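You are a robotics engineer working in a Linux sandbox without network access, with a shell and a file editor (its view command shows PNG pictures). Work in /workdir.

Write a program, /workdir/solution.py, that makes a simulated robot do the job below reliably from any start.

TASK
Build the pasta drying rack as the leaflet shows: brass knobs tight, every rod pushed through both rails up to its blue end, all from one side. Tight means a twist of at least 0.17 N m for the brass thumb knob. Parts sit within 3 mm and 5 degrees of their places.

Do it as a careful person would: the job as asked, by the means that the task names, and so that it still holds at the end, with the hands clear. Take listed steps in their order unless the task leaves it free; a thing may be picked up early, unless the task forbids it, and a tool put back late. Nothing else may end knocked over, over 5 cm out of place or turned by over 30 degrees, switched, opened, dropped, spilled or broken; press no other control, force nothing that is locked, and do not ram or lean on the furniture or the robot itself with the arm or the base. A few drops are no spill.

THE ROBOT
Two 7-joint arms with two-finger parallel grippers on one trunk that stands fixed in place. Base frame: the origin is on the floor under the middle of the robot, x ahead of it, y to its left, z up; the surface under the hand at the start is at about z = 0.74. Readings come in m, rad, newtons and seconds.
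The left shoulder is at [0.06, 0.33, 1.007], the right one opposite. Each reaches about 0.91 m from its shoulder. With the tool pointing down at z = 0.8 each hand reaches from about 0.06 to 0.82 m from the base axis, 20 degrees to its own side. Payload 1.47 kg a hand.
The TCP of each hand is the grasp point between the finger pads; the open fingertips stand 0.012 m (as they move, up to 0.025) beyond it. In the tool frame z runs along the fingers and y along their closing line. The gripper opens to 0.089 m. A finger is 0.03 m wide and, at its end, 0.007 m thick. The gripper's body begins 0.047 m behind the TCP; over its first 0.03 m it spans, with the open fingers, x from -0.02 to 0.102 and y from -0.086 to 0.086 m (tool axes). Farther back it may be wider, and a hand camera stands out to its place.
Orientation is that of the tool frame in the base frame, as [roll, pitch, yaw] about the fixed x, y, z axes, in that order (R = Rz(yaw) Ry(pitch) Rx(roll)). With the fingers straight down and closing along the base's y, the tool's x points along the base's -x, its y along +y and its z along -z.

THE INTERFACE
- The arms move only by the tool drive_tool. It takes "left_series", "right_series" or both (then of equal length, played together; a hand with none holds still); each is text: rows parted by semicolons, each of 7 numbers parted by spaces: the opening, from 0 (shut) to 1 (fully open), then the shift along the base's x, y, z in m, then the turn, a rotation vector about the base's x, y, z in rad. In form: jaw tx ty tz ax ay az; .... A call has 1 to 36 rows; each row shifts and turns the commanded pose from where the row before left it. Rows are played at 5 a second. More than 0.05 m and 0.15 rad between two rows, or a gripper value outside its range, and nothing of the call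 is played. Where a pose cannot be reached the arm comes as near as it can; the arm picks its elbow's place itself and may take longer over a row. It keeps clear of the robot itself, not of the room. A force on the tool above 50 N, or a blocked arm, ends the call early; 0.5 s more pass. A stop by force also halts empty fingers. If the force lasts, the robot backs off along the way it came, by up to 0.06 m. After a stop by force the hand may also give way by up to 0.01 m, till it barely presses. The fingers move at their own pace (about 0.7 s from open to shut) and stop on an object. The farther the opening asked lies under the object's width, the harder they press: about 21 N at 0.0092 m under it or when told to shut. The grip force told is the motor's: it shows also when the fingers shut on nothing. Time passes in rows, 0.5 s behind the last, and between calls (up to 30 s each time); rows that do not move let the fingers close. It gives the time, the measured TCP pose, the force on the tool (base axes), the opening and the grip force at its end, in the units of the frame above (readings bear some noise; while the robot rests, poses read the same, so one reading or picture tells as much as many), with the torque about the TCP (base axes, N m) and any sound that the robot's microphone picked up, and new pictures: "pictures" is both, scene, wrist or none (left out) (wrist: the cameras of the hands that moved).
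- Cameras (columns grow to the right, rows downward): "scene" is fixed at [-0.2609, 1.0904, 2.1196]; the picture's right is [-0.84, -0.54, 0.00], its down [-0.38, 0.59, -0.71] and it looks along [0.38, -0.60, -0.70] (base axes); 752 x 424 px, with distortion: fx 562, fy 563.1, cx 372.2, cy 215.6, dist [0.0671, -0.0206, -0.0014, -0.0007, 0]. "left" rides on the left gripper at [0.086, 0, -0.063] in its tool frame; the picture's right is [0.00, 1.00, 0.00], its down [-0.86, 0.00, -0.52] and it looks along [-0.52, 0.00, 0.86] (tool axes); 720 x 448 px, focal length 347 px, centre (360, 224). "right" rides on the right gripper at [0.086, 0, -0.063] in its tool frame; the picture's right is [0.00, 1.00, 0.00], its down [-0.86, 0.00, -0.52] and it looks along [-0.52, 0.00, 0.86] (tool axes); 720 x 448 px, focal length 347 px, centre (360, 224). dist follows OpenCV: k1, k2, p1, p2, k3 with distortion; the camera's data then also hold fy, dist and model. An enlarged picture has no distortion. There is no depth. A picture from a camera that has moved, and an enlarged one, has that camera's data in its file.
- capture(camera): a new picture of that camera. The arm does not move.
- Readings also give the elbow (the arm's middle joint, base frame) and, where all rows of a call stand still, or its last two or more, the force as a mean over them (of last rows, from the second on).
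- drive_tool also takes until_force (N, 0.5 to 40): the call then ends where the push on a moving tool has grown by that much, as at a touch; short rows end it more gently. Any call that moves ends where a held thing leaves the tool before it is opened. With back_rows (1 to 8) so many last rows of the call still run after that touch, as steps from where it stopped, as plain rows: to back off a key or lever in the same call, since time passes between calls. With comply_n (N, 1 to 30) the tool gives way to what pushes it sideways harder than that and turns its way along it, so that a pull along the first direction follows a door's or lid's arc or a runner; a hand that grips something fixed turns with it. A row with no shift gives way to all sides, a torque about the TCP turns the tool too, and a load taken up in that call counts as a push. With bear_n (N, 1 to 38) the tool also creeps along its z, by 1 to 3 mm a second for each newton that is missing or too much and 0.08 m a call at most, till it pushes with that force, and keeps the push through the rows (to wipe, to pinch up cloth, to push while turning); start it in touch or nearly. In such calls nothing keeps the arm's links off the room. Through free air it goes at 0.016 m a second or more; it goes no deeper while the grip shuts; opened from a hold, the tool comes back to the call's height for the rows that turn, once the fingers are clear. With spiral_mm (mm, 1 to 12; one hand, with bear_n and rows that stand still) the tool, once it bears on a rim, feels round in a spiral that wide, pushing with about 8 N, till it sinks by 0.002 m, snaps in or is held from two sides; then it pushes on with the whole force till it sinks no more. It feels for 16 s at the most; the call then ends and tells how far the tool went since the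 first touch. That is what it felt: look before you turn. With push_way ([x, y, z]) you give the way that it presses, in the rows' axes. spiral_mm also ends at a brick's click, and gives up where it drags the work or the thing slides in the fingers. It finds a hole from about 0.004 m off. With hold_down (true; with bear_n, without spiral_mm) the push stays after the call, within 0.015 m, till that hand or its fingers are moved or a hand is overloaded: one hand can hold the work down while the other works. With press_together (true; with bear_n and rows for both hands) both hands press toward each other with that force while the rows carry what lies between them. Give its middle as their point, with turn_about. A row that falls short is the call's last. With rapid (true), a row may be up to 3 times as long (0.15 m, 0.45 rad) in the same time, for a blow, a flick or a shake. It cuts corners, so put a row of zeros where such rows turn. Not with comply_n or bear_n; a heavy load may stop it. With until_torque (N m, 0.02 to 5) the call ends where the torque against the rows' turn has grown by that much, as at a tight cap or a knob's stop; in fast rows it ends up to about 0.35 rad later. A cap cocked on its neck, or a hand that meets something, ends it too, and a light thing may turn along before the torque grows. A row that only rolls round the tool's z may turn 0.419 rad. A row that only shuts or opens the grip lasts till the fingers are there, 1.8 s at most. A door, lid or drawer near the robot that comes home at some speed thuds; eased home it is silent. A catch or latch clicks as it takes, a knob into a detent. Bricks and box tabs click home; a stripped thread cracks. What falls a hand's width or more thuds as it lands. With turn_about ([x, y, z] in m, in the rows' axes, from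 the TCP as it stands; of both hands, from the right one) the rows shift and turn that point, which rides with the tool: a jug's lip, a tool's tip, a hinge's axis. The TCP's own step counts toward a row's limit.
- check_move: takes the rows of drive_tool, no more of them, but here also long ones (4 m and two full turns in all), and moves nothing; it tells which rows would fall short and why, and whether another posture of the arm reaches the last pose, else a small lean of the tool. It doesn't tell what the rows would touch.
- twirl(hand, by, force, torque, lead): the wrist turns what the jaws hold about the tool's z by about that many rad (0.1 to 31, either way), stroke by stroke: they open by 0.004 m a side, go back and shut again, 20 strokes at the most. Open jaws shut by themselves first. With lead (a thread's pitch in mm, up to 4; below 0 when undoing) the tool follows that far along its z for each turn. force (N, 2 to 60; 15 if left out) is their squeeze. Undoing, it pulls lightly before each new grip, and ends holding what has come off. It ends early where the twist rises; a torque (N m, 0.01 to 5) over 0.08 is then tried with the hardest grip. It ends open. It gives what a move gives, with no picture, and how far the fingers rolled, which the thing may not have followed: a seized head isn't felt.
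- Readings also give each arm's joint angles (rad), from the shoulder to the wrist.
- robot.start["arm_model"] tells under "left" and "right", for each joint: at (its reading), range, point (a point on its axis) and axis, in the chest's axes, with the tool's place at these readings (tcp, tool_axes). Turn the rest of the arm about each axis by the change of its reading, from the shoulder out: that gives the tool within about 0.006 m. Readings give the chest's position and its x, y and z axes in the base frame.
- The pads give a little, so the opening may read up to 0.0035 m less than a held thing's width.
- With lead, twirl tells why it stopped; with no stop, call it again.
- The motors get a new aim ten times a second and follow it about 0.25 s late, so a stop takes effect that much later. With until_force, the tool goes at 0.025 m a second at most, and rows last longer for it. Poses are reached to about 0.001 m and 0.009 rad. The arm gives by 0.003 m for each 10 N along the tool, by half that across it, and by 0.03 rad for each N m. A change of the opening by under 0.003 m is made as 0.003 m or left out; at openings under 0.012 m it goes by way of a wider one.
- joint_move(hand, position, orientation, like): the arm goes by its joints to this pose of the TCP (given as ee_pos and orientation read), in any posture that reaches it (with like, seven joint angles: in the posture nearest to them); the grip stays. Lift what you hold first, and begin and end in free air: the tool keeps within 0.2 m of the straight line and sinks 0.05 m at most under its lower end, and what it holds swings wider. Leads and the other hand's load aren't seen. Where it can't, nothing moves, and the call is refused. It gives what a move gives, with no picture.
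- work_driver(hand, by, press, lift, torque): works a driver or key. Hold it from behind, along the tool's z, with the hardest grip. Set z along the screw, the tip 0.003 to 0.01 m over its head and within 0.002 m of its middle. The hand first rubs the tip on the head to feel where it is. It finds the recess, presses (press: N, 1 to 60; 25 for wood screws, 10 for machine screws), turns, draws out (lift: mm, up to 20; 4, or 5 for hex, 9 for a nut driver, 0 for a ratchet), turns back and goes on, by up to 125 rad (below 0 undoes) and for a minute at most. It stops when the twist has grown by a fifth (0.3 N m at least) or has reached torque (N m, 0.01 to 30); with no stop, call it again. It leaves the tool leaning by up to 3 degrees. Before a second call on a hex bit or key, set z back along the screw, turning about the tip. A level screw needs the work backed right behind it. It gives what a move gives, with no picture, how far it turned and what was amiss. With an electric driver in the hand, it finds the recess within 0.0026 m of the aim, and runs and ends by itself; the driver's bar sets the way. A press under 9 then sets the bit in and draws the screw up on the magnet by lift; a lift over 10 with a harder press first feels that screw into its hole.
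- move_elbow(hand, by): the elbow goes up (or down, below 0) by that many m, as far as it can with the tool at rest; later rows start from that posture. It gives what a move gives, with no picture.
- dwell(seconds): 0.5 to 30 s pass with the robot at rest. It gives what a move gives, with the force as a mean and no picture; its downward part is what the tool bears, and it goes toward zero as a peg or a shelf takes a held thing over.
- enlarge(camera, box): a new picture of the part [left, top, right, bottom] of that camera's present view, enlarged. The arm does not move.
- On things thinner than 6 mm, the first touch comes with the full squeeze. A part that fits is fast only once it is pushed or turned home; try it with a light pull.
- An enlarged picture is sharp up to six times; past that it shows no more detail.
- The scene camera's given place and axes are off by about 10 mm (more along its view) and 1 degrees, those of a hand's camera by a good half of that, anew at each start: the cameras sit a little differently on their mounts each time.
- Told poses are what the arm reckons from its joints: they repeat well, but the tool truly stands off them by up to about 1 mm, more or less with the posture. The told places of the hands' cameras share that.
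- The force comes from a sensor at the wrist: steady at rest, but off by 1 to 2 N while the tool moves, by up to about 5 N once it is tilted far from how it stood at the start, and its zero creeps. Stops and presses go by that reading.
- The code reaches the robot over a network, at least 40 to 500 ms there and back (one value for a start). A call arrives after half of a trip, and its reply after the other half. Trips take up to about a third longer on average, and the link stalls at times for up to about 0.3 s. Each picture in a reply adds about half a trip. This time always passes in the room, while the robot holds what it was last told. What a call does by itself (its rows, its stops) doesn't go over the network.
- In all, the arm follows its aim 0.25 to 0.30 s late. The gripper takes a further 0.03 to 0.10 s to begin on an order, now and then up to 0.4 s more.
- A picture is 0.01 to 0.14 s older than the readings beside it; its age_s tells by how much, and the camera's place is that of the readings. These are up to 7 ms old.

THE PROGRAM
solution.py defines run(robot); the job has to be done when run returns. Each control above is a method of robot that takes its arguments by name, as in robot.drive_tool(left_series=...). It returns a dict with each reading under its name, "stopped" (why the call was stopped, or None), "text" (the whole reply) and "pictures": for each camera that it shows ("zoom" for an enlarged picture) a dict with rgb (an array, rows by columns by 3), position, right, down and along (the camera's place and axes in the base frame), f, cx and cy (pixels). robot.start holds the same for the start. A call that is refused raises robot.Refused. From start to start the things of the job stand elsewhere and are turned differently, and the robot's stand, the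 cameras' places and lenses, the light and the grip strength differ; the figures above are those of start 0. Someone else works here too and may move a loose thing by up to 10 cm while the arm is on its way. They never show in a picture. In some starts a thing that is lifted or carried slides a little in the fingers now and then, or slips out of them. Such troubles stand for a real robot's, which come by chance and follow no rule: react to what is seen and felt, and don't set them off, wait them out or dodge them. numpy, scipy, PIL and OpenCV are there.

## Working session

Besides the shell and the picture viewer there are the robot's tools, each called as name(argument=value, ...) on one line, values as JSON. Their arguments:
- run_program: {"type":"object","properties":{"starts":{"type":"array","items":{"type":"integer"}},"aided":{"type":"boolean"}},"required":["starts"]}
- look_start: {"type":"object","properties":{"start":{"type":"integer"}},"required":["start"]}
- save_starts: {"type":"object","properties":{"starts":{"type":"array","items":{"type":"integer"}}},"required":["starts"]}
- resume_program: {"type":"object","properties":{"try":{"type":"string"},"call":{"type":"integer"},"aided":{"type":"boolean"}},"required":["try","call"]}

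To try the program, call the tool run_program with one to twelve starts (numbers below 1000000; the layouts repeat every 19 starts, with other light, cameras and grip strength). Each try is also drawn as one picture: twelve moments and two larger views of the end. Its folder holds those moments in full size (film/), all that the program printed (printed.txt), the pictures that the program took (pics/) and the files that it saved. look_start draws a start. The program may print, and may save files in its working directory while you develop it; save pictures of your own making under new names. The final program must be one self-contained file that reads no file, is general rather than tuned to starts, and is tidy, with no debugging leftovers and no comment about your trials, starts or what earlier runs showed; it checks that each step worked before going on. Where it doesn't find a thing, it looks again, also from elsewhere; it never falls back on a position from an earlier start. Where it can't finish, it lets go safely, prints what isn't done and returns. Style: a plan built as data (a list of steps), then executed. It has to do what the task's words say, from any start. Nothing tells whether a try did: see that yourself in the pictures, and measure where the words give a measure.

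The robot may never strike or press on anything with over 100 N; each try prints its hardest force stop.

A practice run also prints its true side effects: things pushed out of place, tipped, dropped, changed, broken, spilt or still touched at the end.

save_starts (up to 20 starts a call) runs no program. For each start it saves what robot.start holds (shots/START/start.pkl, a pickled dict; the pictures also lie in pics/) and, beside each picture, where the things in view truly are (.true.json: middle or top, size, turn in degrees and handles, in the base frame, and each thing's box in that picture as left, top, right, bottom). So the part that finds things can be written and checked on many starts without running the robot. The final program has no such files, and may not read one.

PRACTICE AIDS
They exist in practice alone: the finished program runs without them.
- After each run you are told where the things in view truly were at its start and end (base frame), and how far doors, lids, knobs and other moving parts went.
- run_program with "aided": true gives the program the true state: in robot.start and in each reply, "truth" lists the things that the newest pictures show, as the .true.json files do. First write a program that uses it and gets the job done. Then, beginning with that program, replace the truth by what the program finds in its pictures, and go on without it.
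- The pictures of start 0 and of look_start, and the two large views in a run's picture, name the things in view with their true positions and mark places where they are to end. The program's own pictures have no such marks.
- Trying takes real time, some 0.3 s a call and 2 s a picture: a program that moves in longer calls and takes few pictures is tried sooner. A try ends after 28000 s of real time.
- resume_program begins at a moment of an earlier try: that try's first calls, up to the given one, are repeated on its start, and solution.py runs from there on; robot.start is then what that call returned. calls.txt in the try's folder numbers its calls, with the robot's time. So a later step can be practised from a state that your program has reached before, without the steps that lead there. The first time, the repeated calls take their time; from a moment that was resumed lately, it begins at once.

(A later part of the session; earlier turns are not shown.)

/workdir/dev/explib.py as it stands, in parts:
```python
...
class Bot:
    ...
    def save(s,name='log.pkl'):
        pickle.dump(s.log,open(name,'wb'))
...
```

run_program(starts=[400,401,402,403,404,405,406,407,408,409,410,411], aided=false)

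```text
start 400: the program ran to its end; ended at 1331 s after 490 calls; force stops 0; side effects: none; picture: runs/030_start400/film.png
truly, at the start (base frame, m): pasta rack base middle [0.437, -0.077, 0.754], turned -84.0 degrees; rack leg middle [0.408, 0.345, 0.836], turned -90.0 degrees; rack leg middle [0.468, 0.345, 0.836], turned -90.0 degrees; rack leg middle [0.528, 0.345, 0.836], turned -90.0 degrees; rack leg middle [0.588, 0.345, 0.836], turned -90.0 degrees; rack rail middle [0.446, 0.11, 0.753], turned -92.0 degrees; rack rail middle [0.422, 0.171, 0.753], turned -81.0 degrees; drying rod middle [0.344, -0.337, 0.759], turned 180.0 degrees; drying rod middle [0.386, -0.337, 0.759], turned 180.0 degrees; drying rod middle [0.426, -0.337, 0.759], turned 0.0 degrees; drying rod middle [0.47, -0.337, 0.759], turned 180.0 degrees; drying rod middle [0.51, -0.337, 0.759], turned 0.0 degrees; drying rod middle [0.554, -0.337, 0.759], turned 180.0 degrees; drying rod middle [0.596, -0.337, 0.759], turned 180.0 degrees; brass thumb knob middle [0.595, 0.442, 0.747], turned 177.0 degrees; brass thumb knob middle [0.378, 0.265, 0.747], turned 23.0 degrees
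truly, at the end (base frame, m): pasta rack base middle [0.437, -0.077, 0.754], turned -84.0 degrees; rack leg middle [0.555, 0.021, 0.84], turned -86.0 degrees; rack leg middle [0.573, -0.148, 0.84], turned -175.0 degrees; rack leg middle [0.319, -0.176, 0.84], turned -176.0 degrees; rack leg middle [0.3, -0.007, 0.84], turned -176.0 degrees; rack rail middle [0.428, 0.007, 0.906], turned -84.0 degrees; rack rail middle [0.446, -0.162, 0.906], turned -84.0 degrees; drying rod middle [0.532, -0.064, 0.905], turned -174.0 degrees; drying rod middle [0.5, -0.068, 0.905], turned -174.0 degrees; drying rod middle [0.469, -0.071, 0.905], turned 6.0 degrees; drying rod middle [0.437, -0.075, 0.905], turned -174.0 degrees; drying rod middle [0.405, -0.078, 0.905], turned 6.0 degrees; drying rod middle [0.373, -0.081, 0.905], turned -174.0 degrees; drying rod middle [0.341, -0.085, 0.905], turned 6.0 degrees; brass thumb knob middle [0.319, -0.176, 0.926], turned 134.0 degrees; brass thumb knob middle [0.573, -0.148, 0.926], turned -64.0 degrees
The rack is built.

start 401: the program ran to its end; ended at 1117 s after 456 calls; force stops 0; side effects: none; picture: runs/030_start401/film.png
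truly, at the start (base frame, m): pasta rack base middle [0.532, -0.046, 0.754], turned -83.0 degrees; rack leg middle [0.508, 0.345, 0.836], turned -90.0 degrees; rack leg middle [0.568, 0.345, 0.836], turned -90.0 degrees; rack leg middle [0.628, 0.345, 0.836], turned -90.0 degrees; rack leg middle [0.688, 0.345, 0.836], turned -90.0 degrees; rack rail middle [0.593, 0.136, 0.753], turned -81.0 degrees; rack rail middle [0.539, 0.213, 0.753], turned -95.0 degrees; drying rod middle [0.444, -0.337, 0.759], turned 180.0 degrees; drying rod middle [0.486, -0.337, 0.759], turned 180.0 degrees; drying rod middle [0.526, -0.337, 0.759], turned 0.0 degrees; drying rod middle [0.57, -0.337, 0.759], turned 180.0 degrees; drying rod middle [0.61, -0.337, 0.759], turned 0.0 degrees; drying rod middle [0.654, -0.337, 0.759], turned 180.0 degrees; drying rod middle [0.696, -0.337, 0.759], turned 180.0 degrees; brass thumb knob middle [0.431, 0.319, 0.747], turned -153.0 degrees; brass thumb knob middle [0.806, 0.309, 0.747], turned -89.0 degrees
truly, at the end (base frame, m): pasta rack base middle [0.532, -0.046, 0.754], turned -83.0 degrees; rack leg middle [0.669, -0.116, 0.84], turned -86.0 degrees; rack leg middle [0.649, 0.053, 0.84], turned -86.0 degrees; rack leg middle [0.414, -0.145, 0.84], turned -176.0 degrees; rack leg middle [0.395, 0.024, 0.84], turned -176.0 degrees; rack rail middle [0.523, 0.039, 0.906], turned -83.0 degrees; rack rail middle [0.542, -0.13, 0.906], turned -83.0 degrees; drying rod middle [0.627, -0.031, 0.905], turned -174.0 degrees; drying rod middle [0.595, -0.035, 0.905], turned -174.0 degrees; drying rod middle [0.563, -0.039, 0.905], turned 6.0 degrees; drying rod middle [0.532, -0.042, 0.905], turned -174.0 degrees; drying rod middle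 [0.5, -0.046, 0.905], turned 6.0 degrees; drying rod middle [0.468, -0.05, 0.905], turned 6.0 degrees; drying rod middle [0.436, -0.054, 0.905], turned 6.0 degrees; brass thumb knob middle [0.649, 0.053, 0.926], turned -168.0 degrees; brass thumb knob middle [0.414, -0.145, 0.926], turned -128.0 degrees
The rack is built.

start 402: the program ran to its end; ended at 1253 s after 468 calls; force stops 0; side effects: none; picture: runs/030_start402/film.png
truly, at the start (base frame, m): pasta rack base middle [0.569, 0.012, 0.754], turned -92.0 degrees; rack leg middle [0.508, 0.445, 0.836], turned -90.0 degrees; rack leg middle [0.568, 0.445, 0.836], turned -90.0 degrees; rack leg middle [0.628, 0.445, 0.836], turned -90.0 degrees; rack leg middle [0.688, 0.445, 0.836], turned -90.0 degrees; rack rail middle [0.386, 0.021, 0.753], turned 179.0 degrees; rack rail middle [0.533, 0.318, 0.753], turned -89.0 degrees; drying rod middle [0.444, -0.237, 0.759], turned 180.0 degrees; drying rod middle [0.486, -0.237, 0.759], turned 180.0 degrees; drying rod middle [0.526, -0.237, 0.759], turned 0.0 degrees; drying rod middle [0.57, -0.237, 0.759], turned 180.0 degrees; drying rod middle [0.61, -0.237, 0.759], turned 0.0 degrees; drying rod middle [0.654, -0.237, 0.759], turned 180.0 degrees; drying rod middle [0.696, -0.237, 0.759], turned 180.0 degrees; brass thumb knob middle [0.711, 0.346, 0.747], turned 137.0 degrees; brass thumb knob middle [0.531, 0.367, 0.747], turned 70.0 degrees
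truly, at the end (base frame, m): pasta rack base middle [0.569, 0.012, 0.754], turned -92.0 degrees; rack leg middle [0.695, -0.075, 0.84], turned -94.0 degrees; rack leg middle [0.7, 0.094, 0.84], turned -94.0 degrees; rack leg middle [0.439, -0.068, 0.84], turned -94.0 degrees; rack leg middle [0.444, 0.101, 0.84], turned -94.0 degrees; rack rail middle [0.572, 0.097, 0.906], turned -92.0 degrees; rack rail middle [0.568, -0.072, 0.906], turned -92.0 degrees; drying rod middle [0.666, 0.014, 0.905], turned 178.0 degrees; drying rod middle [0.634, 0.015, 0.905], turned 179.0 degrees; drying rod middle [0.602, 0.016, 0.906], turned -2.0 degrees; drying rod middle [0.57, 0.017, 0.906], turned 179.0 degrees; drying rod middle [0.538, 0.018, 0.906], turned -2.0 degrees; drying rod middle [0.506, 0.019, 0.906], turned 179.0 degrees; drying rod middle [0.474, 0.02, 0.906], turned -2.0 degrees; brass thumb knob middle [0.439, -0.067, 0.926], turned 103.0 degrees; brass thumb knob middle [0.7, 0.094, 0.926], turned 38.0 degrees
The rack is built.

start 403: the program ran to its end; ended at 1213 s after 508 calls; force stops 0; side effects: none; picture: runs/030_start403/film.png
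truly, at the start (base frame, m): pasta rack base middle [0.599, 0.02, 0.754], turned -95.0 degrees; rack leg middle [0.508, 0.395, 0.836], turned -90.0 degrees; rack leg middle [0.568, 0.395, 0.836], turned -90.0 degrees; rack leg middle [0.628, 0.395, 0.836], turned -90.0 degrees; rack leg middle [0.688, 0.395, 0.836], turned -90.0 degrees; rack rail middle [0.563, 0.187, 0.753], turned -90.0 degrees; rack rail middle [0.649, 0.273, 0.753], turned -89.0 degrees; drying rod middle [0.444, -0.287, 0.759], turned 180.0 degrees; drying rod middle [0.486, -0.287, 0.759], turned 180.0 degrees; drying rod middle [0.526, -0.287, 0.759], turned 0.0 degrees; drying rod middle [0.57, -0.287, 0.759], turned 180.0 degrees; drying rod middle [0.61, -0.287, 0.759], turned 0.0 degrees; drying rod middle [0.654, -0.287, 0.759], turned 180.0 degrees; drying rod middle [0.696, -0.287, 0.759], turned 180.0 degrees; brass thumb knob middle [0.542, 0.34, 0.747], turned -50.0 degrees; brass thumb knob middle [0.534, 0.502, 0.747], turned -139.0 degrees
truly, at the end (base frame, m): pasta rack base middle [0.552, 0.022, 0.754], turned -94.0 degrees; rack leg middle [0.673, -0.071, 0.84], turned -95.0 degrees; rack leg middle [0.685, 0.098, 0.84], turned -96.0 degrees; rack leg middle [0.418, -0.054, 0.84], turned -96.0 degrees; rack leg middle [0.43, 0.116, 0.84], turned -96.0 degrees; rack rail middle [0.546, -0.063, 0.906], turned -94.0 degrees; rack rail middle [0.558, 0.106, 0.906], turned -94.0 degrees; drying rod middle [0.648, 0.018, 0.905], turned 176.0 degrees; drying rod middle [0.616, 0.02, 0.905], turned 176.0 degrees; drying rod middle [0.584, 0.023, 0.905], turned -4.0 degrees; drying rod middle [0.552, 0.025, 0.905], turned 176.0 degrees; drying rod middle [0.52, 0.027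, 0.905], turned -4.0 degrees; drying rod middle [0.488, 0.029, 0.905], turned 176.0 degrees; drying rod middle [0.456, 0.032, 0.905], turned -4.0 degrees; brass thumb knob middle [0.418, -0.053, 0.926], turned -145.0 degrees; brass thumb knob middle [0.685, 0.098, 0.926], turned 172.0 degrees
Trouble in mount: the rail is not where it was
The rack is built.

start 404: the program ran to its end; ended at 1217 s after 461 calls; force stops 0; side effects: none; picture: runs/030_start404/film.png
truly, at the start (base frame, m): pasta rack base middle [0.508, -0.057, 0.754], turned -93.0 degrees; rack leg middle [0.408, 0.345, 0.836], turned -90.0 degrees; rack leg middle [0.468, 0.345, 0.836], turned -90.0 degrees; rack leg middle [0.528, 0.345, 0.836], turned -90.0 degrees; rack leg middle [0.588, 0.345, 0.836], turned -90.0 degrees; rack rail middle [0.483, 0.116, 0.753], turned -93.0 degrees; rack rail middle [0.507, 0.17, 0.753], turned -86.0 degrees; drying rod middle [0.344, -0.337, 0.759], turned 180.0 degrees; drying rod middle [0.386, -0.337, 0.759], turned 180.0 degrees; drying rod middle [0.426, -0.337, 0.759], turned 0.0 degrees; drying rod middle [0.47, -0.337, 0.759], turned 180.0 degrees; drying rod middle [0.51, -0.337, 0.759], turned 0.0 degrees; drying rod middle [0.554, -0.337, 0.759], turned 180.0 degrees; drying rod middle [0.596, -0.337, 0.759], turned 180.0 degrees; brass thumb knob middle [0.288, 0.379, 0.747], turned 109.0 degrees; brass thumb knob middle [0.704, 0.349, 0.747], turned -95.0 degrees
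truly, at the end (base frame, m): pasta rack base middle [0.508, -0.057, 0.754], turned -93.0 degrees; rack leg middle [0.641, 0.021, 0.84], turned -96.0 degrees; rack leg middle [0.376, -0.135, 0.84], turned 174.0 degrees; rack leg middle [0.631, -0.149, 0.84], turned -94.0 degrees; rack leg middle [0.385, 0.035, 0.84], turned -96.0 degrees; rack rail middle [0.513, 0.027, 0.906], turned -93.0 degrees; rack rail middle [0.504, -0.142, 0.906], turned -93.0 degrees; drying rod middle [0.605, -0.06, 0.905], turned 177.0 degrees; drying rod middle [0.573, -0.058, 0.905], turned 177.0 degrees; drying rod middle [0.541, -0.056, 0.905], turned -3.0 degrees; drying rod middle [0.509, -0.054, 0.905], turned 177.0 degrees; drying rod middle [0.477, -0.053, 0.905], turned -3.0 degrees; drying rod middle [0.445, -0.051, 0.905], turned -3.0 degrees; drying rod middle [0.413, -0.049, 0.905], turned -3.0 degrees; brass thumb knob middle [0.631, -0.149, 0.926], turned -55.0 degrees; brass thumb knob middle [0.385, 0.035, 0.926], turned -37.0 degrees
The rack is built.

start 405: the program ran to its end; ended at 1238 s after 450 calls; force stops 0; side effects: none; picture: runs/030_start405/film.png
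truly, at the start (base frame, m): pasta rack base middle [0.496, 0.035, 0.754], turned -83.0 degrees; rack leg middle [0.458, 0.445, 0.836], turned -90.0 degrees; rack leg middle [0.518, 0.445, 0.836], turned -90.0 degrees; rack leg middle [0.578, 0.445, 0.836], turned -90.0 degrees; rack leg middle [0.638, 0.445, 0.836], turned -90.0 degrees; rack rail middle [0.55, 0.254, 0.753], turned -88.0 degrees; rack rail middle [0.523, 0.295, 0.753], turned -90.0 degrees; drying rod middle [0.394, -0.237, 0.759], turned 180.0 degrees; drying rod middle [0.436, -0.237, 0.759], turned 180.0 degrees; drying rod middle [0.476, -0.237, 0.759], turned 0.0 degrees; drying rod middle [0.52, -0.237, 0.759], turned 180.0 degrees; drying rod middle [0.56, -0.237, 0.759], turned 0.0 degrees; drying rod middle [0.604, -0.237, 0.759], turned 180.0 degrees; drying rod middle [0.646, -0.237, 0.759], turned 180.0 degrees; brass thumb knob middle [0.341, 0.321, 0.747], turned -36.0 degrees; brass thumb knob middle [0.792, 0.291, 0.747], turned 1.0 degrees
truly, at the end (base frame, m): pasta rack base middle [0.496, 0.036, 0.754], turned -83.0 degrees; rack leg middle [0.634, -0.033, 0.84], turned -85.0 degrees; rack leg middle [0.613, 0.135, 0.84], turned -85.0 degrees; rack leg middle [0.379, -0.064, 0.84], turned -175.0 degrees; rack leg middle [0.359, 0.104, 0.84], turned -86.0 degrees; rack rail middle [0.486, 0.12, 0.906], turned -83.0 degrees; rack rail middle [0.506, -0.049, 0.906], turned -83.0 degrees; drying rod middle [0.591, 0.051, 0.905], turned -173.0 degrees; drying rod middle [0.559, 0.047, 0.905], turned -173.0 degrees; drying rod middle [0.528, 0.043, 0.905], turned 7.0 degrees; drying rod middle [0.496, 0.039, 0.905], turned -173.0 degrees; drying rod middle [0.464, 0.035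, 0.905], turned 7.0 degrees; drying rod middle [0.432, 0.031, 0.905], turned 6.0 degrees; drying rod middle [0.4, 0.027, 0.905], turned 6.0 degrees; brass thumb knob middle [0.379, -0.064, 0.926], turned -61.0 degrees; brass thumb knob middle [0.359, 0.104, 0.926], turned -21.0 degrees
The rack is built.

start 406: the program ran to its end; ended at 1201 s after 493 calls; force stops 0; side effects: none; picture: runs/030_start406/film.png
truly, at the start (base frame, m): pasta rack base middle [0.534, 0.036, 0.754], turned -95.0 degrees; rack leg middle [0.508, 0.395, 0.836], turned -90.0 degrees; rack leg middle [0.568, 0.395, 0.836], turned -90.0 degrees; rack leg middle [0.628, 0.395, 0.836], turned -90.0 degrees; rack leg middle [0.688, 0.395, 0.836], turned -90.0 degrees; rack rail middle [0.568, 0.195, 0.753], turned -87.0 degrees; rack rail middle [0.576, 0.236, 0.753], turned -91.0 degrees; drying rod middle [0.444, -0.287, 0.759], turned 180.0 degrees; drying rod middle [0.486, -0.287, 0.759], turned 180.0 degrees; drying rod middle [0.526, -0.287, 0.759], turned 0.0 degrees; drying rod middle [0.57, -0.287, 0.759], turned 180.0 degrees; drying rod middle [0.61, -0.287, 0.759], turned 0.0 degrees; drying rod middle [0.654, -0.287, 0.759], turned 180.0 degrees; drying rod middle [0.696, -0.287, 0.759], turned 180.0 degrees; brass thumb knob middle [0.448, 0.388, 0.747], turned 110.0 degrees; brass thumb knob middle [0.565, 0.445, 0.747], turned -101.0 degrees
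truly, at the end (base frame, m): pasta rack base middle [0.534, 0.036, 0.754], turned -95.0 degrees; rack leg middle [0.653, -0.061, 0.84], turned -97.0 degrees; rack leg middle [0.669, 0.109, 0.84], turned -97.0 degrees; rack leg middle [0.398, -0.037, 0.84], turned -98.0 degrees; rack leg middle [0.414, 0.133, 0.84], turned -98.0 degrees; rack rail middle [0.526, -0.05, 0.906], turned -95.0 degrees; rack rail middle [0.542, 0.12, 0.906], turned -95.0 degrees; drying rod middle [0.63, 0.029, 0.905], turned 175.0 degrees; drying rod middle [0.598, 0.032, 0.905], turned 175.0 degrees; drying rod middle [0.566, 0.035, 0.905], turned -5.0 degrees; drying rod middle [0.534, 0.038, 0.905], turned 175.0 degrees; drying rod middle [0.502, 0.041, 0.905], turned -5.0 degrees; drying rod middle [0.47, 0.044, 0.905], turned 175.0 degrees; drying rod middle [0.438, 0.047, 0.905], turned 175.0 degrees; brass thumb knob middle [0.669, 0.109, 0.926], turned 82.0 degrees; brass thumb knob middle [0.398, -0.037, 0.926], turned 143.0 degrees
Trouble in mount: the part slipped out of the fingers
The rack is built.

start 407: the program ran to its end; ended at 1564 s after 570 calls; force stops 0; side effects: none; picture: runs/030_start407/film.png
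truly, at the start (base frame, m): pasta rack base middle [0.627, -0.106, 0.754], turned -97.0 degrees; rack leg middle [0.558, 0.295, 0.836], turned -90.0 degrees; rack leg middle [0.618, 0.295, 0.836], turned -90.0 degrees; rack leg middle [0.678, 0.295, 0.836], turned -90.0 degrees; rack leg middle [0.738, 0.295, 0.836], turned -90.0 degrees; rack rail middle [0.562, 0.066, 0.753], turned -95.0 degrees; rack rail middle [0.572, 0.172, 0.753], turned -72.0 degrees; drying rod middle [0.494, -0.387, 0.759], turned 180.0 degrees; drying rod middle [0.536, -0.387, 0.759], turned 180.0 degrees; drying rod middle [0.576, -0.387, 0.759], turned 0.0 degrees; drying rod middle [0.62, -0.387, 0.759], turned 180.0 degrees; drying rod middle [0.66, -0.387, 0.759], turned 0.0 degrees; drying rod middle [0.704, -0.387, 0.759], turned 180.0 degrees; drying rod middle [0.746, -0.387, 0.759], turned 180.0 degrees; brass thumb knob middle [0.851, 0.277, 0.747], turned -64.0 degrees; brass thumb knob middle [0.448, 0.319, 0.747], turned -94.0 degrees
truly, at the end (base frame, m): pasta rack base middle [0.526, -0.105, 0.754], turned -97.0 degrees; rack leg middle [0.642, -0.205, 0.84], turned -99.0 degrees; rack leg middle [0.663, -0.037, 0.84], turned -100.0 degrees; rack leg middle [0.388, -0.174, 0.84], turned 170.0 degrees; rack leg middle [0.409, -0.005, 0.84], turned -100.0 degrees; rack rail middle [0.515, -0.19, 0.906], turned -97.0 degrees; rack rail middle [0.537, -0.021, 0.906], turned -97.0 degrees; drying rod middle [0.622, -0.114, 0.905], turned 173.0 degrees; drying rod middle [0.59, -0.11, 0.905], turned 173.0 degrees; drying rod middle [0.558, -0.106, 0.905], turned -7.0 degrees; drying rod middle [0.527, -0.102, 0.905], turned 173.0 degrees; drying rod middle [0.495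, -0.099, 0.905], turned -7.0 degrees; drying rod middle [0.463, -0.095, 0.905], turned 173.0 degrees; drying rod middle [0.431, -0.091, 0.905], turned 173.0 degrees; brass thumb knob middle [0.409, -0.005, 0.926], turned -108.0 degrees; brass thumb knob middle [0.663, -0.037, 0.926], turned -117.0 degrees
Trouble in mount: the left hand can't reach its aim
The rack is built.

start 408: the program ran to its end; ended at 1362 s after 505 calls; force stops 0; side effects: none; picture: runs/030_start408/film.png
truly, at the start (base frame, m): pasta rack base middle [0.531, -0.054, 0.754], turned -75.0 degrees; rack leg middle [0.458, 0.345, 0.836], turned -90.0 degrees; rack leg middle [0.518, 0.345, 0.836], turned -90.0 degrees; rack leg middle [0.578, 0.345, 0.836], turned -90.0 degrees; rack leg middle [0.638, 0.345, 0.836], turned -90.0 degrees; rack rail middle [0.592, 0.138, 0.753], turned -97.0 degrees; rack rail middle [0.56, 0.213, 0.753], turned -81.0 degrees; drying rod middle [0.394, -0.337, 0.759], turned 180.0 degrees; drying rod middle [0.436, -0.337, 0.759], turned 180.0 degrees; drying rod middle [0.476, -0.337, 0.759], turned 0.0 degrees; drying rod middle [0.52, -0.337, 0.759], turned 180.0 degrees; drying rod middle [0.56, -0.337, 0.759], turned 0.0 degrees; drying rod middle [0.604, -0.337, 0.759], turned 180.0 degrees; drying rod middle [0.646, -0.337, 0.759], turned 180.0 degrees; brass thumb knob middle [0.347, 0.427, 0.747], turned 60.0 degrees; brass thumb knob middle [0.487, 0.286, 0.747], turned -10.0 degrees
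truly, at the end (base frame, m): pasta rack base middle [0.531, -0.054, 0.754], turned -75.0 degrees; rack leg middle [0.677, -0.102, 0.84], turned -167.0 degrees; rack leg middle [0.631, 0.062, 0.84], turned -77.0 degrees; rack leg middle [0.43, -0.17, 0.84], turned -167.0 degrees; rack leg middle [0.385, -0.006, 0.84], turned -167.0 degrees; rack rail middle [0.508, 0.028, 0.906], turned -75.0 degrees; rack rail middle [0.554, -0.136, 0.906], turned -75.0 degrees; drying rod middle [0.623, -0.027, 0.905], turned -164.0 degrees; drying rod middle [0.592, -0.035, 0.905], turned -164.0 degrees; drying rod middle [0.561, -0.043, 0.905], turned 16.0 degrees; drying rod middle [0.53, -0.052, 0.905], turned -164.0 degrees; drying rod middle [0.499, -0.06, 0.905], turned 16.0 degrees; drying rod middle [0.468, -0.068, 0.905], turned 16.0 degrees; drying rod middle [0.437, -0.077, 0.905], turned 16.0 degrees; brass thumb knob middle [0.43, -0.17, 0.926], turned 14.0 degrees; brass thumb knob middle [0.677, -0.102, 0.926], turned -94.0 degrees
Trouble in mount: the knob is not where it was
The rack is built.

start 409: the program ran to its end; ended at 1242 s after 516 calls; force stops 0; side effects: none; picture: runs/030_start409/film.png
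truly, at the start (base frame, m): pasta rack base middle [0.574, -0.033, 0.754], turned -96.0 degrees; rack leg middle [0.508, 0.345, 0.836], turned -90.0 degrees; rack leg middle [0.568, 0.345, 0.836], turned -90.0 degrees; rack leg middle [0.628, 0.345, 0.836], turned -90.0 degrees; rack leg middle [0.688, 0.345, 0.836], turned -90.0 degrees; rack rail middle [0.589, 0.141, 0.753], turned -82.0 degrees; rack rail middle [0.627, 0.226, 0.753], turned -82.0 degrees; drying rod middle [0.444, -0.337, 0.759], turned 180.0 degrees; drying rod middle [0.486, -0.337, 0.759], turned 180.0 degrees; drying rod middle [0.526, -0.337, 0.759], turned 0.0 degrees; drying rod middle [0.57, -0.337, 0.759], turned 180.0 degrees; drying rod middle [0.61, -0.337, 0.759], turned 0.0 degrees; drying rod middle [0.654, -0.337, 0.759], turned 180.0 degrees; drying rod middle [0.696, -0.337, 0.759], turned 180.0 degrees; brass thumb knob middle [0.424, 0.274, 0.747], turned 82.0 degrees; brass thumb knob middle [0.463, 0.418, 0.747], turned 147.0 degrees
truly, at the end (base frame, m): pasta rack base middle [0.523, -0.032, 0.754], turned -96.0 degrees; rack leg middle [0.642, -0.13, 0.84], turned -98.0 degrees; rack leg middle [0.659, 0.039, 0.84], turned -98.0 degrees; rack leg middle [0.387, -0.104, 0.84], turned 172.0 degrees; rack leg middle [0.404, 0.065, 0.84], turned -98.0 degrees; rack rail middle [0.514, -0.117, 0.906], turned -96.0 degrees; rack rail middle [0.532, 0.052, 0.906], turned -96.0 degrees; drying rod middle [0.619, -0.039, 0.905], turned 174.0 degrees; drying rod middle [0.587, -0.036, 0.905], turned 174.0 degrees; drying rod middle [0.555, -0.033, 0.905], turned -6.0 degrees; drying rod middle [0.523, -0.03, 0.905], turned 174.0 degrees; drying rod middle [0.491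, -0.027, 0.905], turned -6.0 degrees; drying rod middle [0.459, -0.024, 0.905], turned 174.0 degrees; drying rod middle [0.428, -0.021, 0.905], turned 174.0 degrees; brass thumb knob middle [0.659, 0.039, 0.926], turned 55.0 degrees; brass thumb knob middle [0.641, -0.129, 0.926], turned 74.0 degrees
Trouble in mount: the knob is not where it was
The rack is built.

start 410: the program ran to its end; ended at 1166 s after 457 calls; force stops 0; side effects: none; picture: runs/030_start410/film.png
truly, at the start (base frame, m): pasta rack base middle [0.604, -0.03, 0.754], turned -97.0 degrees; rack leg middle [0.558, 0.395, 0.836], turned -90.0 degrees; rack leg middle [0.618, 0.395, 0.836], turned -90.0 degrees; rack leg middle [0.678, 0.395, 0.836], turned -90.0 degrees; rack leg middle [0.738, 0.395, 0.836], turned -90.0 degrees; rack rail middle [0.563, 0.146, 0.753], turned -91.0 degrees; rack rail middle [0.599, 0.228, 0.753], turned -77.0 degrees; drying rod middle [0.494, -0.287, 0.759], turned 180.0 degrees; drying rod middle [0.536, -0.287, 0.759], turned 180.0 degrees; drying rod middle [0.576, -0.287, 0.759], turned 0.0 degrees; drying rod middle [0.62, -0.287, 0.759], turned 180.0 degrees; drying rod middle [0.66, -0.287, 0.759], turned 0.0 degrees; drying rod middle [0.704, -0.287, 0.759], turned 180.0 degrees; drying rod middle [0.746, -0.287, 0.759], turned 180.0 degrees; brass thumb knob middle [0.59, 0.343, 0.747], turned 80.0 degrees; brass thumb knob middle [0.781, 0.33, 0.747], turned 103.0 degrees
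truly, at the end (base frame, m): pasta rack base middle [0.522, -0.029, 0.754], turned -97.0 degrees; rack leg middle [0.638, -0.13, 0.84], turned -99.0 degrees; rack leg middle [0.659, 0.039, 0.84], turned -99.0 degrees; rack leg middle [0.384, -0.098, 0.84], turned 170.0 degrees; rack leg middle [0.405, 0.071, 0.84], turned -99.0 degrees; rack rail middle [0.511, -0.114, 0.906], turned -97.0 degrees; rack rail middle [0.532, 0.055, 0.906], turned -97.0 degrees; drying rod middle [0.617, -0.039, 0.905], turned 173.0 degrees; drying rod middle [0.585, -0.035, 0.905], turned 173.0 degrees; drying rod middle [0.554, -0.031, 0.905], turned -7.0 degrees; drying rod middle [0.522, -0.027, 0.905], turned 173.0 degrees; drying rod middle [0.49, -0.022, 0.905], turned -7.0 degrees; drying rod middle [0.458, -0.018, 0.905], turned -7.0 degrees; drying rod middle [0.427, -0.014, 0.905], turned 173.0 degrees; brass thumb knob middle [0.384, -0.098, 0.926], turned -42.0 degrees; brass thumb knob middle [0.659, 0.039, 0.926], turned 64.0 degrees
The rack is built.

start 411: the program ran to its end; ended at 1182 s after 463 calls; force stops 0; side effects: none; picture: runs/030_start411/film.png
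truly, at the start (base frame, m): pasta rack base middle [0.568, 0.008, 0.754], turned -103.0 degrees; rack leg middle [0.508, 0.395, 0.836], turned -90.0 degrees; rack leg middle [0.568, 0.395, 0.836], turned -90.0 degrees; rack leg middle [0.628, 0.395, 0.836], turned -90.0 degrees; rack leg middle [0.688, 0.395, 0.836], turned -90.0 degrees; rack rail middle [0.599, 0.206, 0.753], turned -91.0 degrees; rack rail middle [0.521, 0.286, 0.753], turned -92.0 degrees; drying rod middle [0.444, -0.287, 0.759], turned 180.0 degrees; drying rod middle [0.486, -0.287, 0.759], turned 180.0 degrees; drying rod middle [0.526, -0.287, 0.759], turned 0.0 degrees; drying rod middle [0.57, -0.287, 0.759], turned 180.0 degrees; drying rod middle [0.61, -0.287, 0.759], turned 0.0 degrees; drying rod middle [0.654, -0.287, 0.759], turned 180.0 degrees; drying rod middle [0.696, -0.287, 0.759], turned 180.0 degrees; brass thumb knob middle [0.7, 0.296, 0.747], turned -167.0 degrees; brass thumb knob middle [0.586, 0.347, 0.747], turned -169.0 degrees
truly, at the end (base frame, m): pasta rack base middle [0.533, 0.013, 0.754], turned -102.0 degrees; rack leg middle [0.64, -0.096, 0.84], turned -104.0 degrees; rack leg middle [0.675, 0.07, 0.84], turned -104.0 degrees; rack leg middle [0.39, -0.044, 0.84], turned -104.0 degrees; rack leg middle [0.425, 0.122, 0.84], turned -104.0 degrees; rack rail middle [0.55, 0.096, 0.906], turned -102.0 degrees; rack rail middle [0.515, -0.071, 0.906], turned -102.0 degrees; drying rod middle [0.628, -0.004, 0.905], turned 168.0 degrees; drying rod middle [0.596, 0.003, 0.905], turned 168.0 degrees; drying rod middle [0.565, 0.009, 0.905], turned -12.0 degrees; drying rod middle [0.533, 0.016, 0.905], turned 168.0 degrees; drying rod middle [0.502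, 0.022, 0.905], turned -12.0 degrees; drying rod middle [0.471, 0.029, 0.905], turned 168.0 degrees; drying rod middle [0.439, 0.036, 0.905], turned -12.0 degrees; brass thumb knob middle [0.675, 0.07, 0.926], turned 143.0 degrees; brass thumb knob middle [0.425, 0.122, 0.926], turned 79.0 degrees
The rack is built.
```

```bash
cd /workdir; cmp solution.py versions/final_c.py && echo same; cat dev/verify.py; head -3 /tmp/e26.txt; ls runs/030_start400; cat runs/030_start400/printed.txt | head
```

```text
same
import numpy as np,sys
def check(name,base,yaw,rails,rods,legs,knobs):
    a=np.radians(yaw+90);R=np.array([[np.cos(a),-np.sin(a)],[np.sin(a),np.cos(a)]]);loc=lambda p:(np.reshape(p,(-1,2))-base)@R
    L=loc(legs);K=loc(knobs);Ra=loc(rails);Ro=loc(rods)
    # the base's turn is told to 1 degree only; refine it by the legs
    N=np.sign(L)*(128,85);d=np.sum(N[:,0]*L[:,1]-N[:,1]*L[:,0])/np.sum(N**2);Q=np.array([[1,-d],[d,1]]);L,K,Ra,Ro=(x@Q for x in(L,K,Ra,Ro))
    e=lambda P,N:np.linalg.norm(P-N,axis=1).max().round(1)
    near=Ra[np.argmin(Ra[:,1])]
    print(name,'legs',e(L,np.sign(L)*(128,85)),'knobs',e(K,np.sign(K)*(128,85)),'rails',e(Ra,np.sign(Ra)*(0,85)),'near rail y',near[1].round(1),'rods vs base',e(Ro,np.c_[np.round(Ro[:,0]/32)*32,np.full(7,3.5)]),'head gap',(near[1]+88.5-Ro[:,1]).round(1))
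if __name__=='__main__':
  for l in open(sys.argv[1]):
    n,b,*r=l.split('|');b=np.array(b.split(),float);check(n,b[:2],b[2],*[np.array(x.split(),float) for x in r])
300|528 97 -99|543 181 515 12|624 84 592 89 561 94 529 100 498 105 466 110 434 116|641 -8 669 160 388 34 416 201|641 -8 416 201
301|435 -25 -93|440 60 431 -110|532 -27 500 -25 468 -24 436 -22 404 -20 372 -19 340 -17|559 -116 567 54 303 -103 312 67|559 -115 312 67
302|538 11 -88|542 -75 535 96|634 18 602 16 570 15 538 14 506 12 474 11 442 10|669 -69 662 101 414 -79 407 90|414 -79 407 90
calls.txt
film
film.png
pics
printed.txt
solution.py
The rack is built.
```

View /workdir/runs/030_start406/film.png

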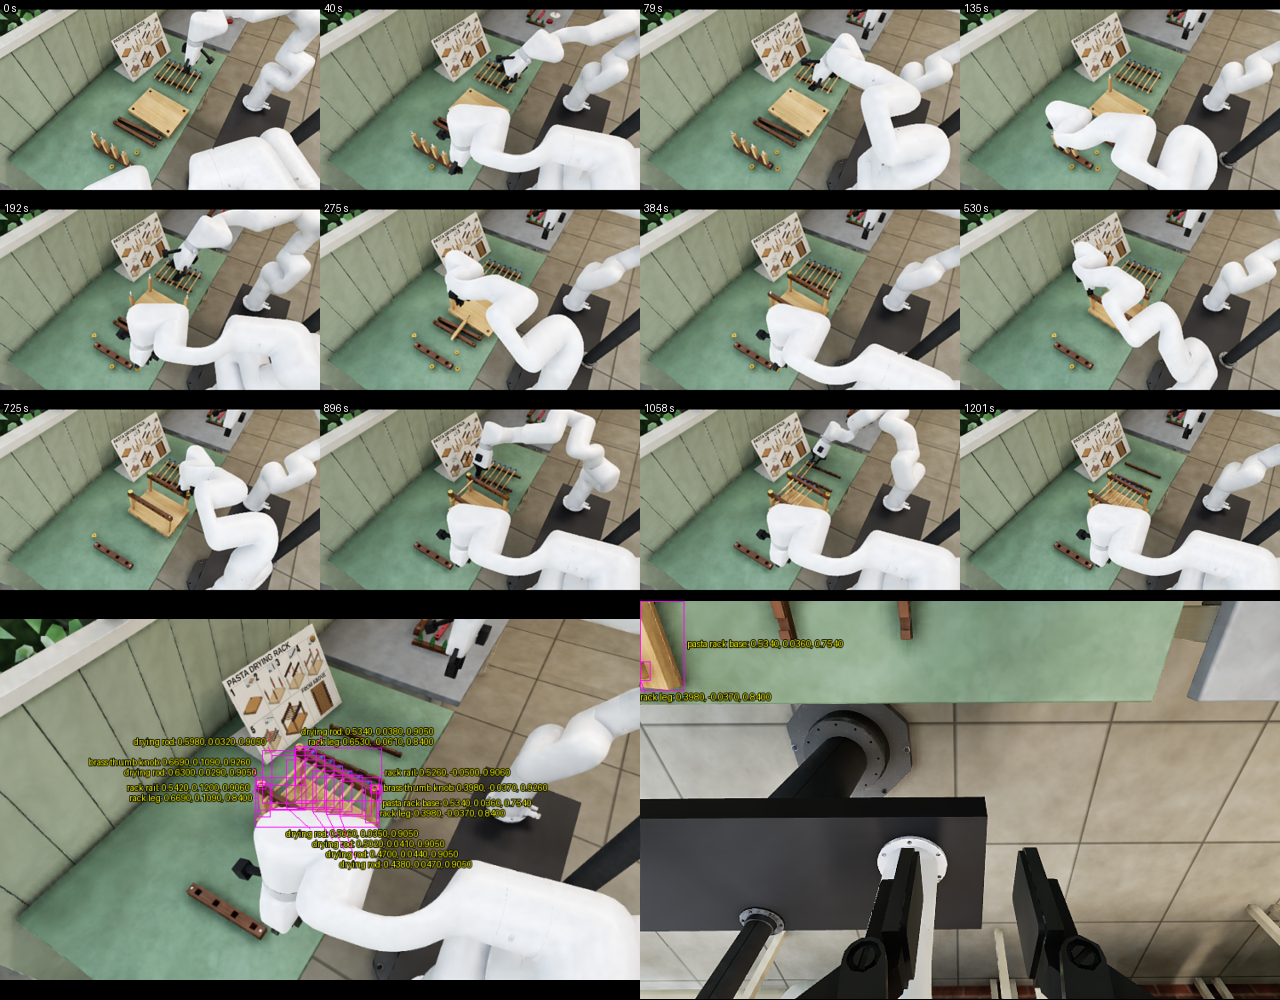

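```bash
cd /workdir; cat > /tmp/e30.txt <<'E'
400|437 -77 -84|428 7 446 -162|532 -64 500 -68 469 -71 437 -75 405 -78 373 -81 341 -85|555 21 573 -148 319 -176 300 -7|319 -176 573 -148
401|532 -46 -83|523 39 542 -130|627 -31 595 -35 563 -39 532 -42 500 -46 468 -50 436 -54|669 -116 649 53 414 -145 395 24|649 53 414 -145
402|569 12 -92|572 97 568 -72|666 14 634 15 602 16 570 17 538 18 506 19 474 20|695 -75 700 94 439 -68 444 101|439 -67 700 94
403|552 22 -94|546 -63 558 106|648 18 616 20 584 23 552 25 520 27 488 29 456 32|673 -71 685 98 418 -54 430 116|418 -53 685 98
404|508 -57 -93|513 27 504 -142|605 -60 573 -58 541 -56 509 -54 477 -53 445 -51 413 -49|641 21 376 -135 631 -149 385 35|631 -149 385 35
405|496 36 -83|486 120 506 -49|591 51 559 47 528 43 496 39 464 35 432 31 400 27|634 -33 613 135 379 -64 359 104|379 -64 359 104
406|534 36 -95|526 -50 542 120|630 29 598 32 566 35 534 38 502 41 470 44 438 47|653 -61 669 109 398 -37 414 133|669 109 398 -37
407|526 -105 -97|515 -190 537 -21|622 -114 590 -110 558 -106 527 -102 495 -99 463 -95 431 -91|642 -205 663 -37 388 -174 409 -5|409 -5 663 -37
408|531 -54 -75|508 28 554 -136|623 -27 592 -35 561 -43 530 -52 499 -60 468 -68 437 -77|677 -102 631 62 430 -170 385 -6|430 -170 677 -102
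409|523 -32 -96|514 -117 532 52|619 -39 587 -36 555 -33 523 -30 491 -27 459 -24 428 -21|642 -130 659 39 387 -104 404 65|659 39 641 -129
410|522 -29 -97|511 -114 532 55|617 -39 585 -35 554 -31 522 -27 490 -22 458 -18 427 -14|638 -130 659 39 384 -98 405 71|384 -98 659 39
411|533 13 -102|550 96 515 -71|628 -4 596 3 565 9 533 16 502 22 471 29 439 36|640 -96 675 70 390 -44 425 122|675 70 425 122
E
python dev/verify.py /tmp/e30.txt; ls runs/030_start400/film runs/030_start400/pics | tail -22; grep -h -i "twirl" runs/030_start400/calls.txt | cut -c1-250 | head; tail -5 runs/030_start400/calls.txt | cut -c1-200; grep -n "def twirl" -A14 solution.py
```

```text
400 legs 0.7 knobs 0.7 rails 0.6 near rail y -85.5 rods vs base 1.5 head gap [0.5 1.  0.6 1.  0.5 0.  0.5]
401 legs 0.5 knobs 0.5 rails 0.9 near rail y -84.6 rods vs base 0.7 head gap [-0.2  0.1  0.5 -0.1  0.3  0.6  0.9]
402 legs 1.6 knobs 2.4 rails 1.7 near rail y -84.0 rods vs base 2.0 head gap [-0.2 -0.3 -0.4 -0.5 -0.6 -0.7 -0.8]
403 legs 1.0 knobs 1.0 rails 0.8 near rail y -85.2 rods vs base 1.1 head gap [ 0.6  0.9  0.1  0.3  0.5  0.7 -0.1]
404 legs 0.5 knobs 0.2 rails 0.9 near rail y -85.1 rods vs base 1.5 head gap [1.1 0.8 0.6 0.4 1.1 0.9 0.6]
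405 legs 1.0 knobs 1.0 rails 0.7 near rail y -85.6 rods vs base 0.9 head gap [-0.5 -0.4 -0.2 -0.1  0.   0.1  0.2]
406 legs 0.7 knobs 0.7 rails 1.4 near rail y -86.4 rods vs base 1.7 head gap [0.1 0.1 0.1 0.1 0.1 0.2 0.2]
407 legs 0.8 knobs 0.8 rails 0.8 near rail y -85.7 rods vs base 1.5 head gap [-0.1 -0.1 -0.2 -0.3  0.7  0.6  0.6]
408 legs 0.7 knobs 0.3 rails 0.4 near rail y -85.2 rods vs base 2.0 head gap [1.8 1.3 0.7 1.1 0.6 0.  0.5]
409 legs 0.6 knobs 0.9 rails 0.7 near rail y -85.5 rods vs base 2.2 head gap [0.3 0.5 0.8 1.  1.3 1.5 1.7]
410 legs 0.8 knobs 0.7 rails 0.8 near rail y -85.7 rods vs base 1.8 head gap [ 0.9  0.9  0.8  0.8 -0.2 -0.2 -0.3]
411 legs 1.0 knobs 0.7 rails 1.0 near rail y -85.9 rods vs base 1.0 head gap [-0.2 -0.5 -0.  -0.3  0.1 -0.4 -0.7]
493_right.json
493_right.png
494_zoom.json
494_zoom.png
499_right.json
499_right.png
506_right.json
506_right.png
512_right.json
512_right.png
518_right.json
518_right.png
524_right.json
524_right.png
530_right.json
530_right.png
536_right.json
536_right.png
542_right.json
542_right.png
549_right.json
549_right.png
164 411.0 s twirl
205 537.4 s twirl
244 670.6 s twirl
283 810.8 s twirl
486 1322.5 s drive_tool
487 1323.7 s drive_tool
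488 1327.2 s drive_tool
489 1328.4 s drive_tool
490 1331.3 s drive_tool
279:    def twirl(self, radians, torque):
280-        """Turns what lies between the fingers; tells whether it met that torque."""
281-        self.reply = self.robot.twirl(hand=self.side, by=radians, force=20, torque=torque, lead=THREAD_PITCH * 1000)
282-        self.aim, self.opening = self.pose(), self.reading("finger_gap")
283-        return "torque" in str(self.reply["stopped"])
284-
285-    def set_fingers(self, opening):
286-        self.play([self.aim], [opening])
287-
288-    def take_posture(self, pose):
289-        offset = np.median(self.offsets[-15:], axis=0)
290-        rotation = Rotation.from_rotvec(-offset[3:]) * Rotation.from_matrix(pose[:3, :3])
291-        reply = self.robot.joint_move(hand=self.side, position=list(origin(pose) - offset[:3]),
292-                                      orientation=list(rotation.as_euler("xyz")), like=WORKING_POSTURE)
293-        self.aim = pose
```

```bash
cd /workdir; ls runs/030_start400/film; cat > dev/ends.py <<'E'
import sys,glob,json
from PIL import Image,ImageDraw
runs=sorted(glob.glob(f'runs/{sys.argv[1]}_start*'));W,H=480,299
M=Image.new('RGB',(W*3,H*((len(runs)+2)//3)))
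for i,r in enumerate(runs):
    f=sorted(glob.glob(r+'/pics/*_right.png'),key=lambda s:int(s.split('/')[-1].split('_')[0]))[int(sys.argv[2])]
    im=Image.open(f).convert('RGB').resize((W,H));ImageDraw.Draw(im).text((5,5),r[-3:],fill='red');M.paste(im,(i%3*W,i//3*H))
M.save('/tmp/ends.png')
E
python dev/ends.py 030 -1; for r in runs/030_start*; do echo $r $(grep -c twirl $r/calls.txt); done
```

```text
00_0s.png
01_38s.png
02_88s.png
03_137s.png
04_192s.png
05_300s.png
06_434s.png
07_671s.png
08_811s.png
09_962s.png
10_1187s.png
11_1331s.png
runs/030_start400 4
runs/030_start401 4
runs/030_start402 4
runs/030_start403 4
runs/030_start404 4
runs/030_start405 4
runs/030_start406 4
runs/030_start407 4
runs/030_start408 4
runs/030_start409 4
runs/030_start410 5
runs/030_start411 4
```

View /tmp/ends.png

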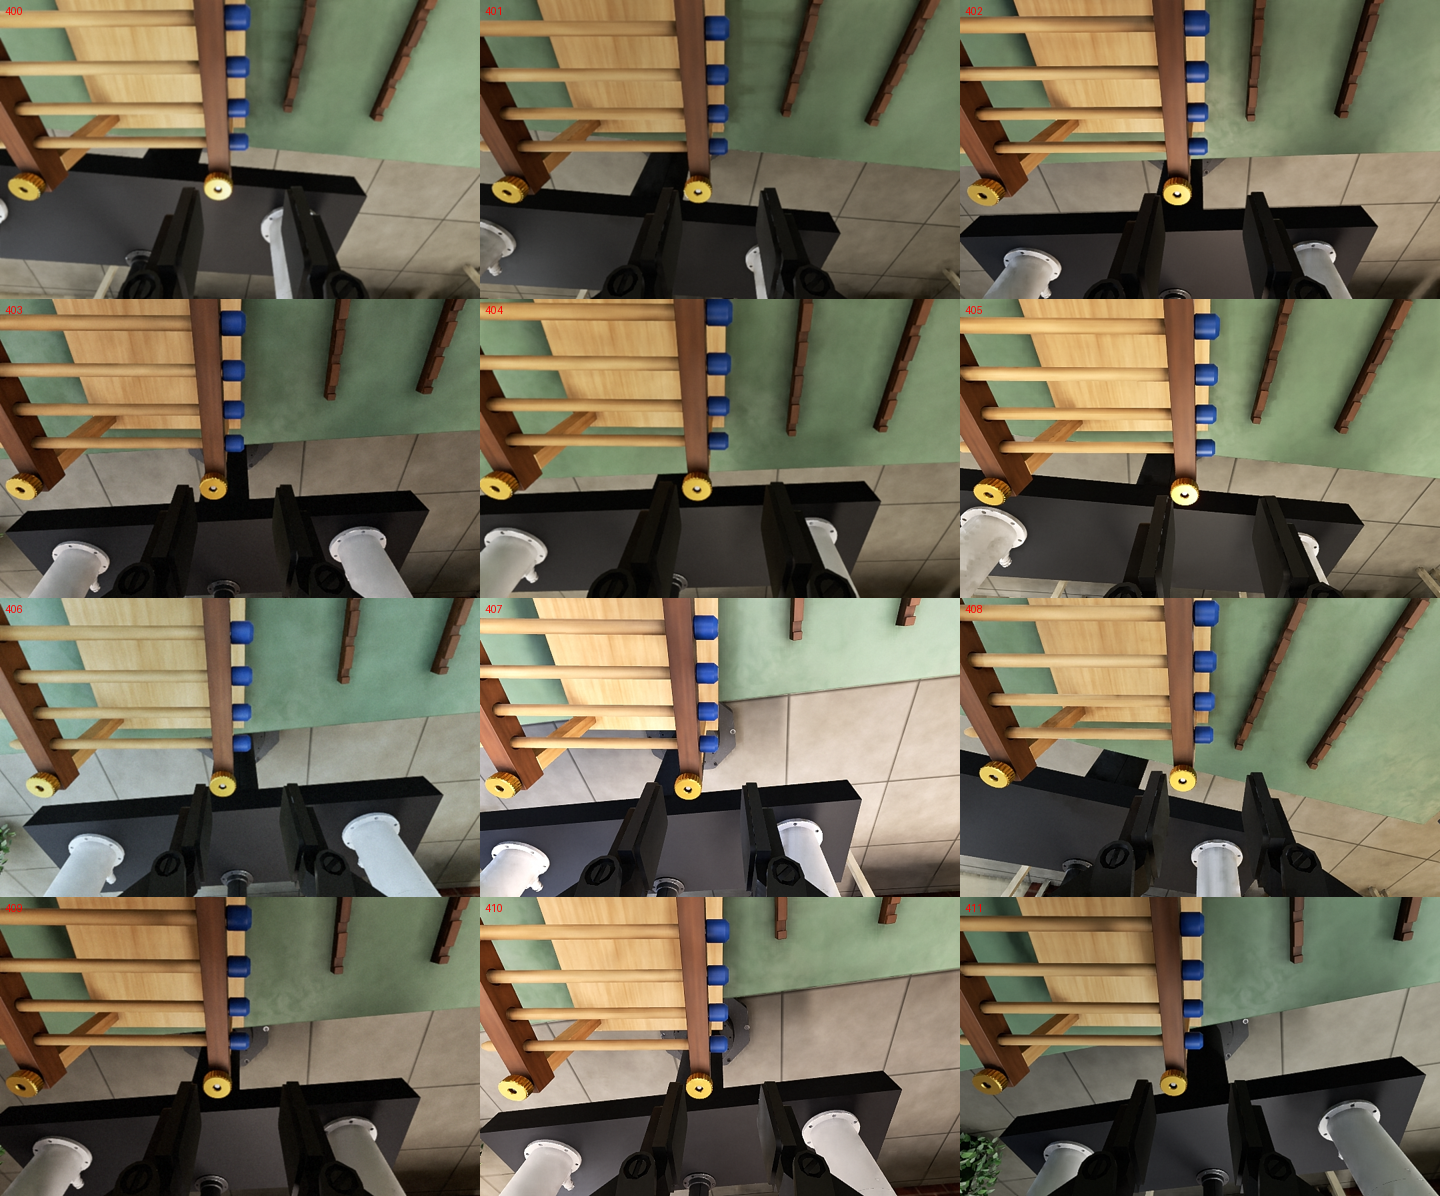

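```bash
cd /workdir; python dev/ends.py 030 -8
```

```text
(no output)
```

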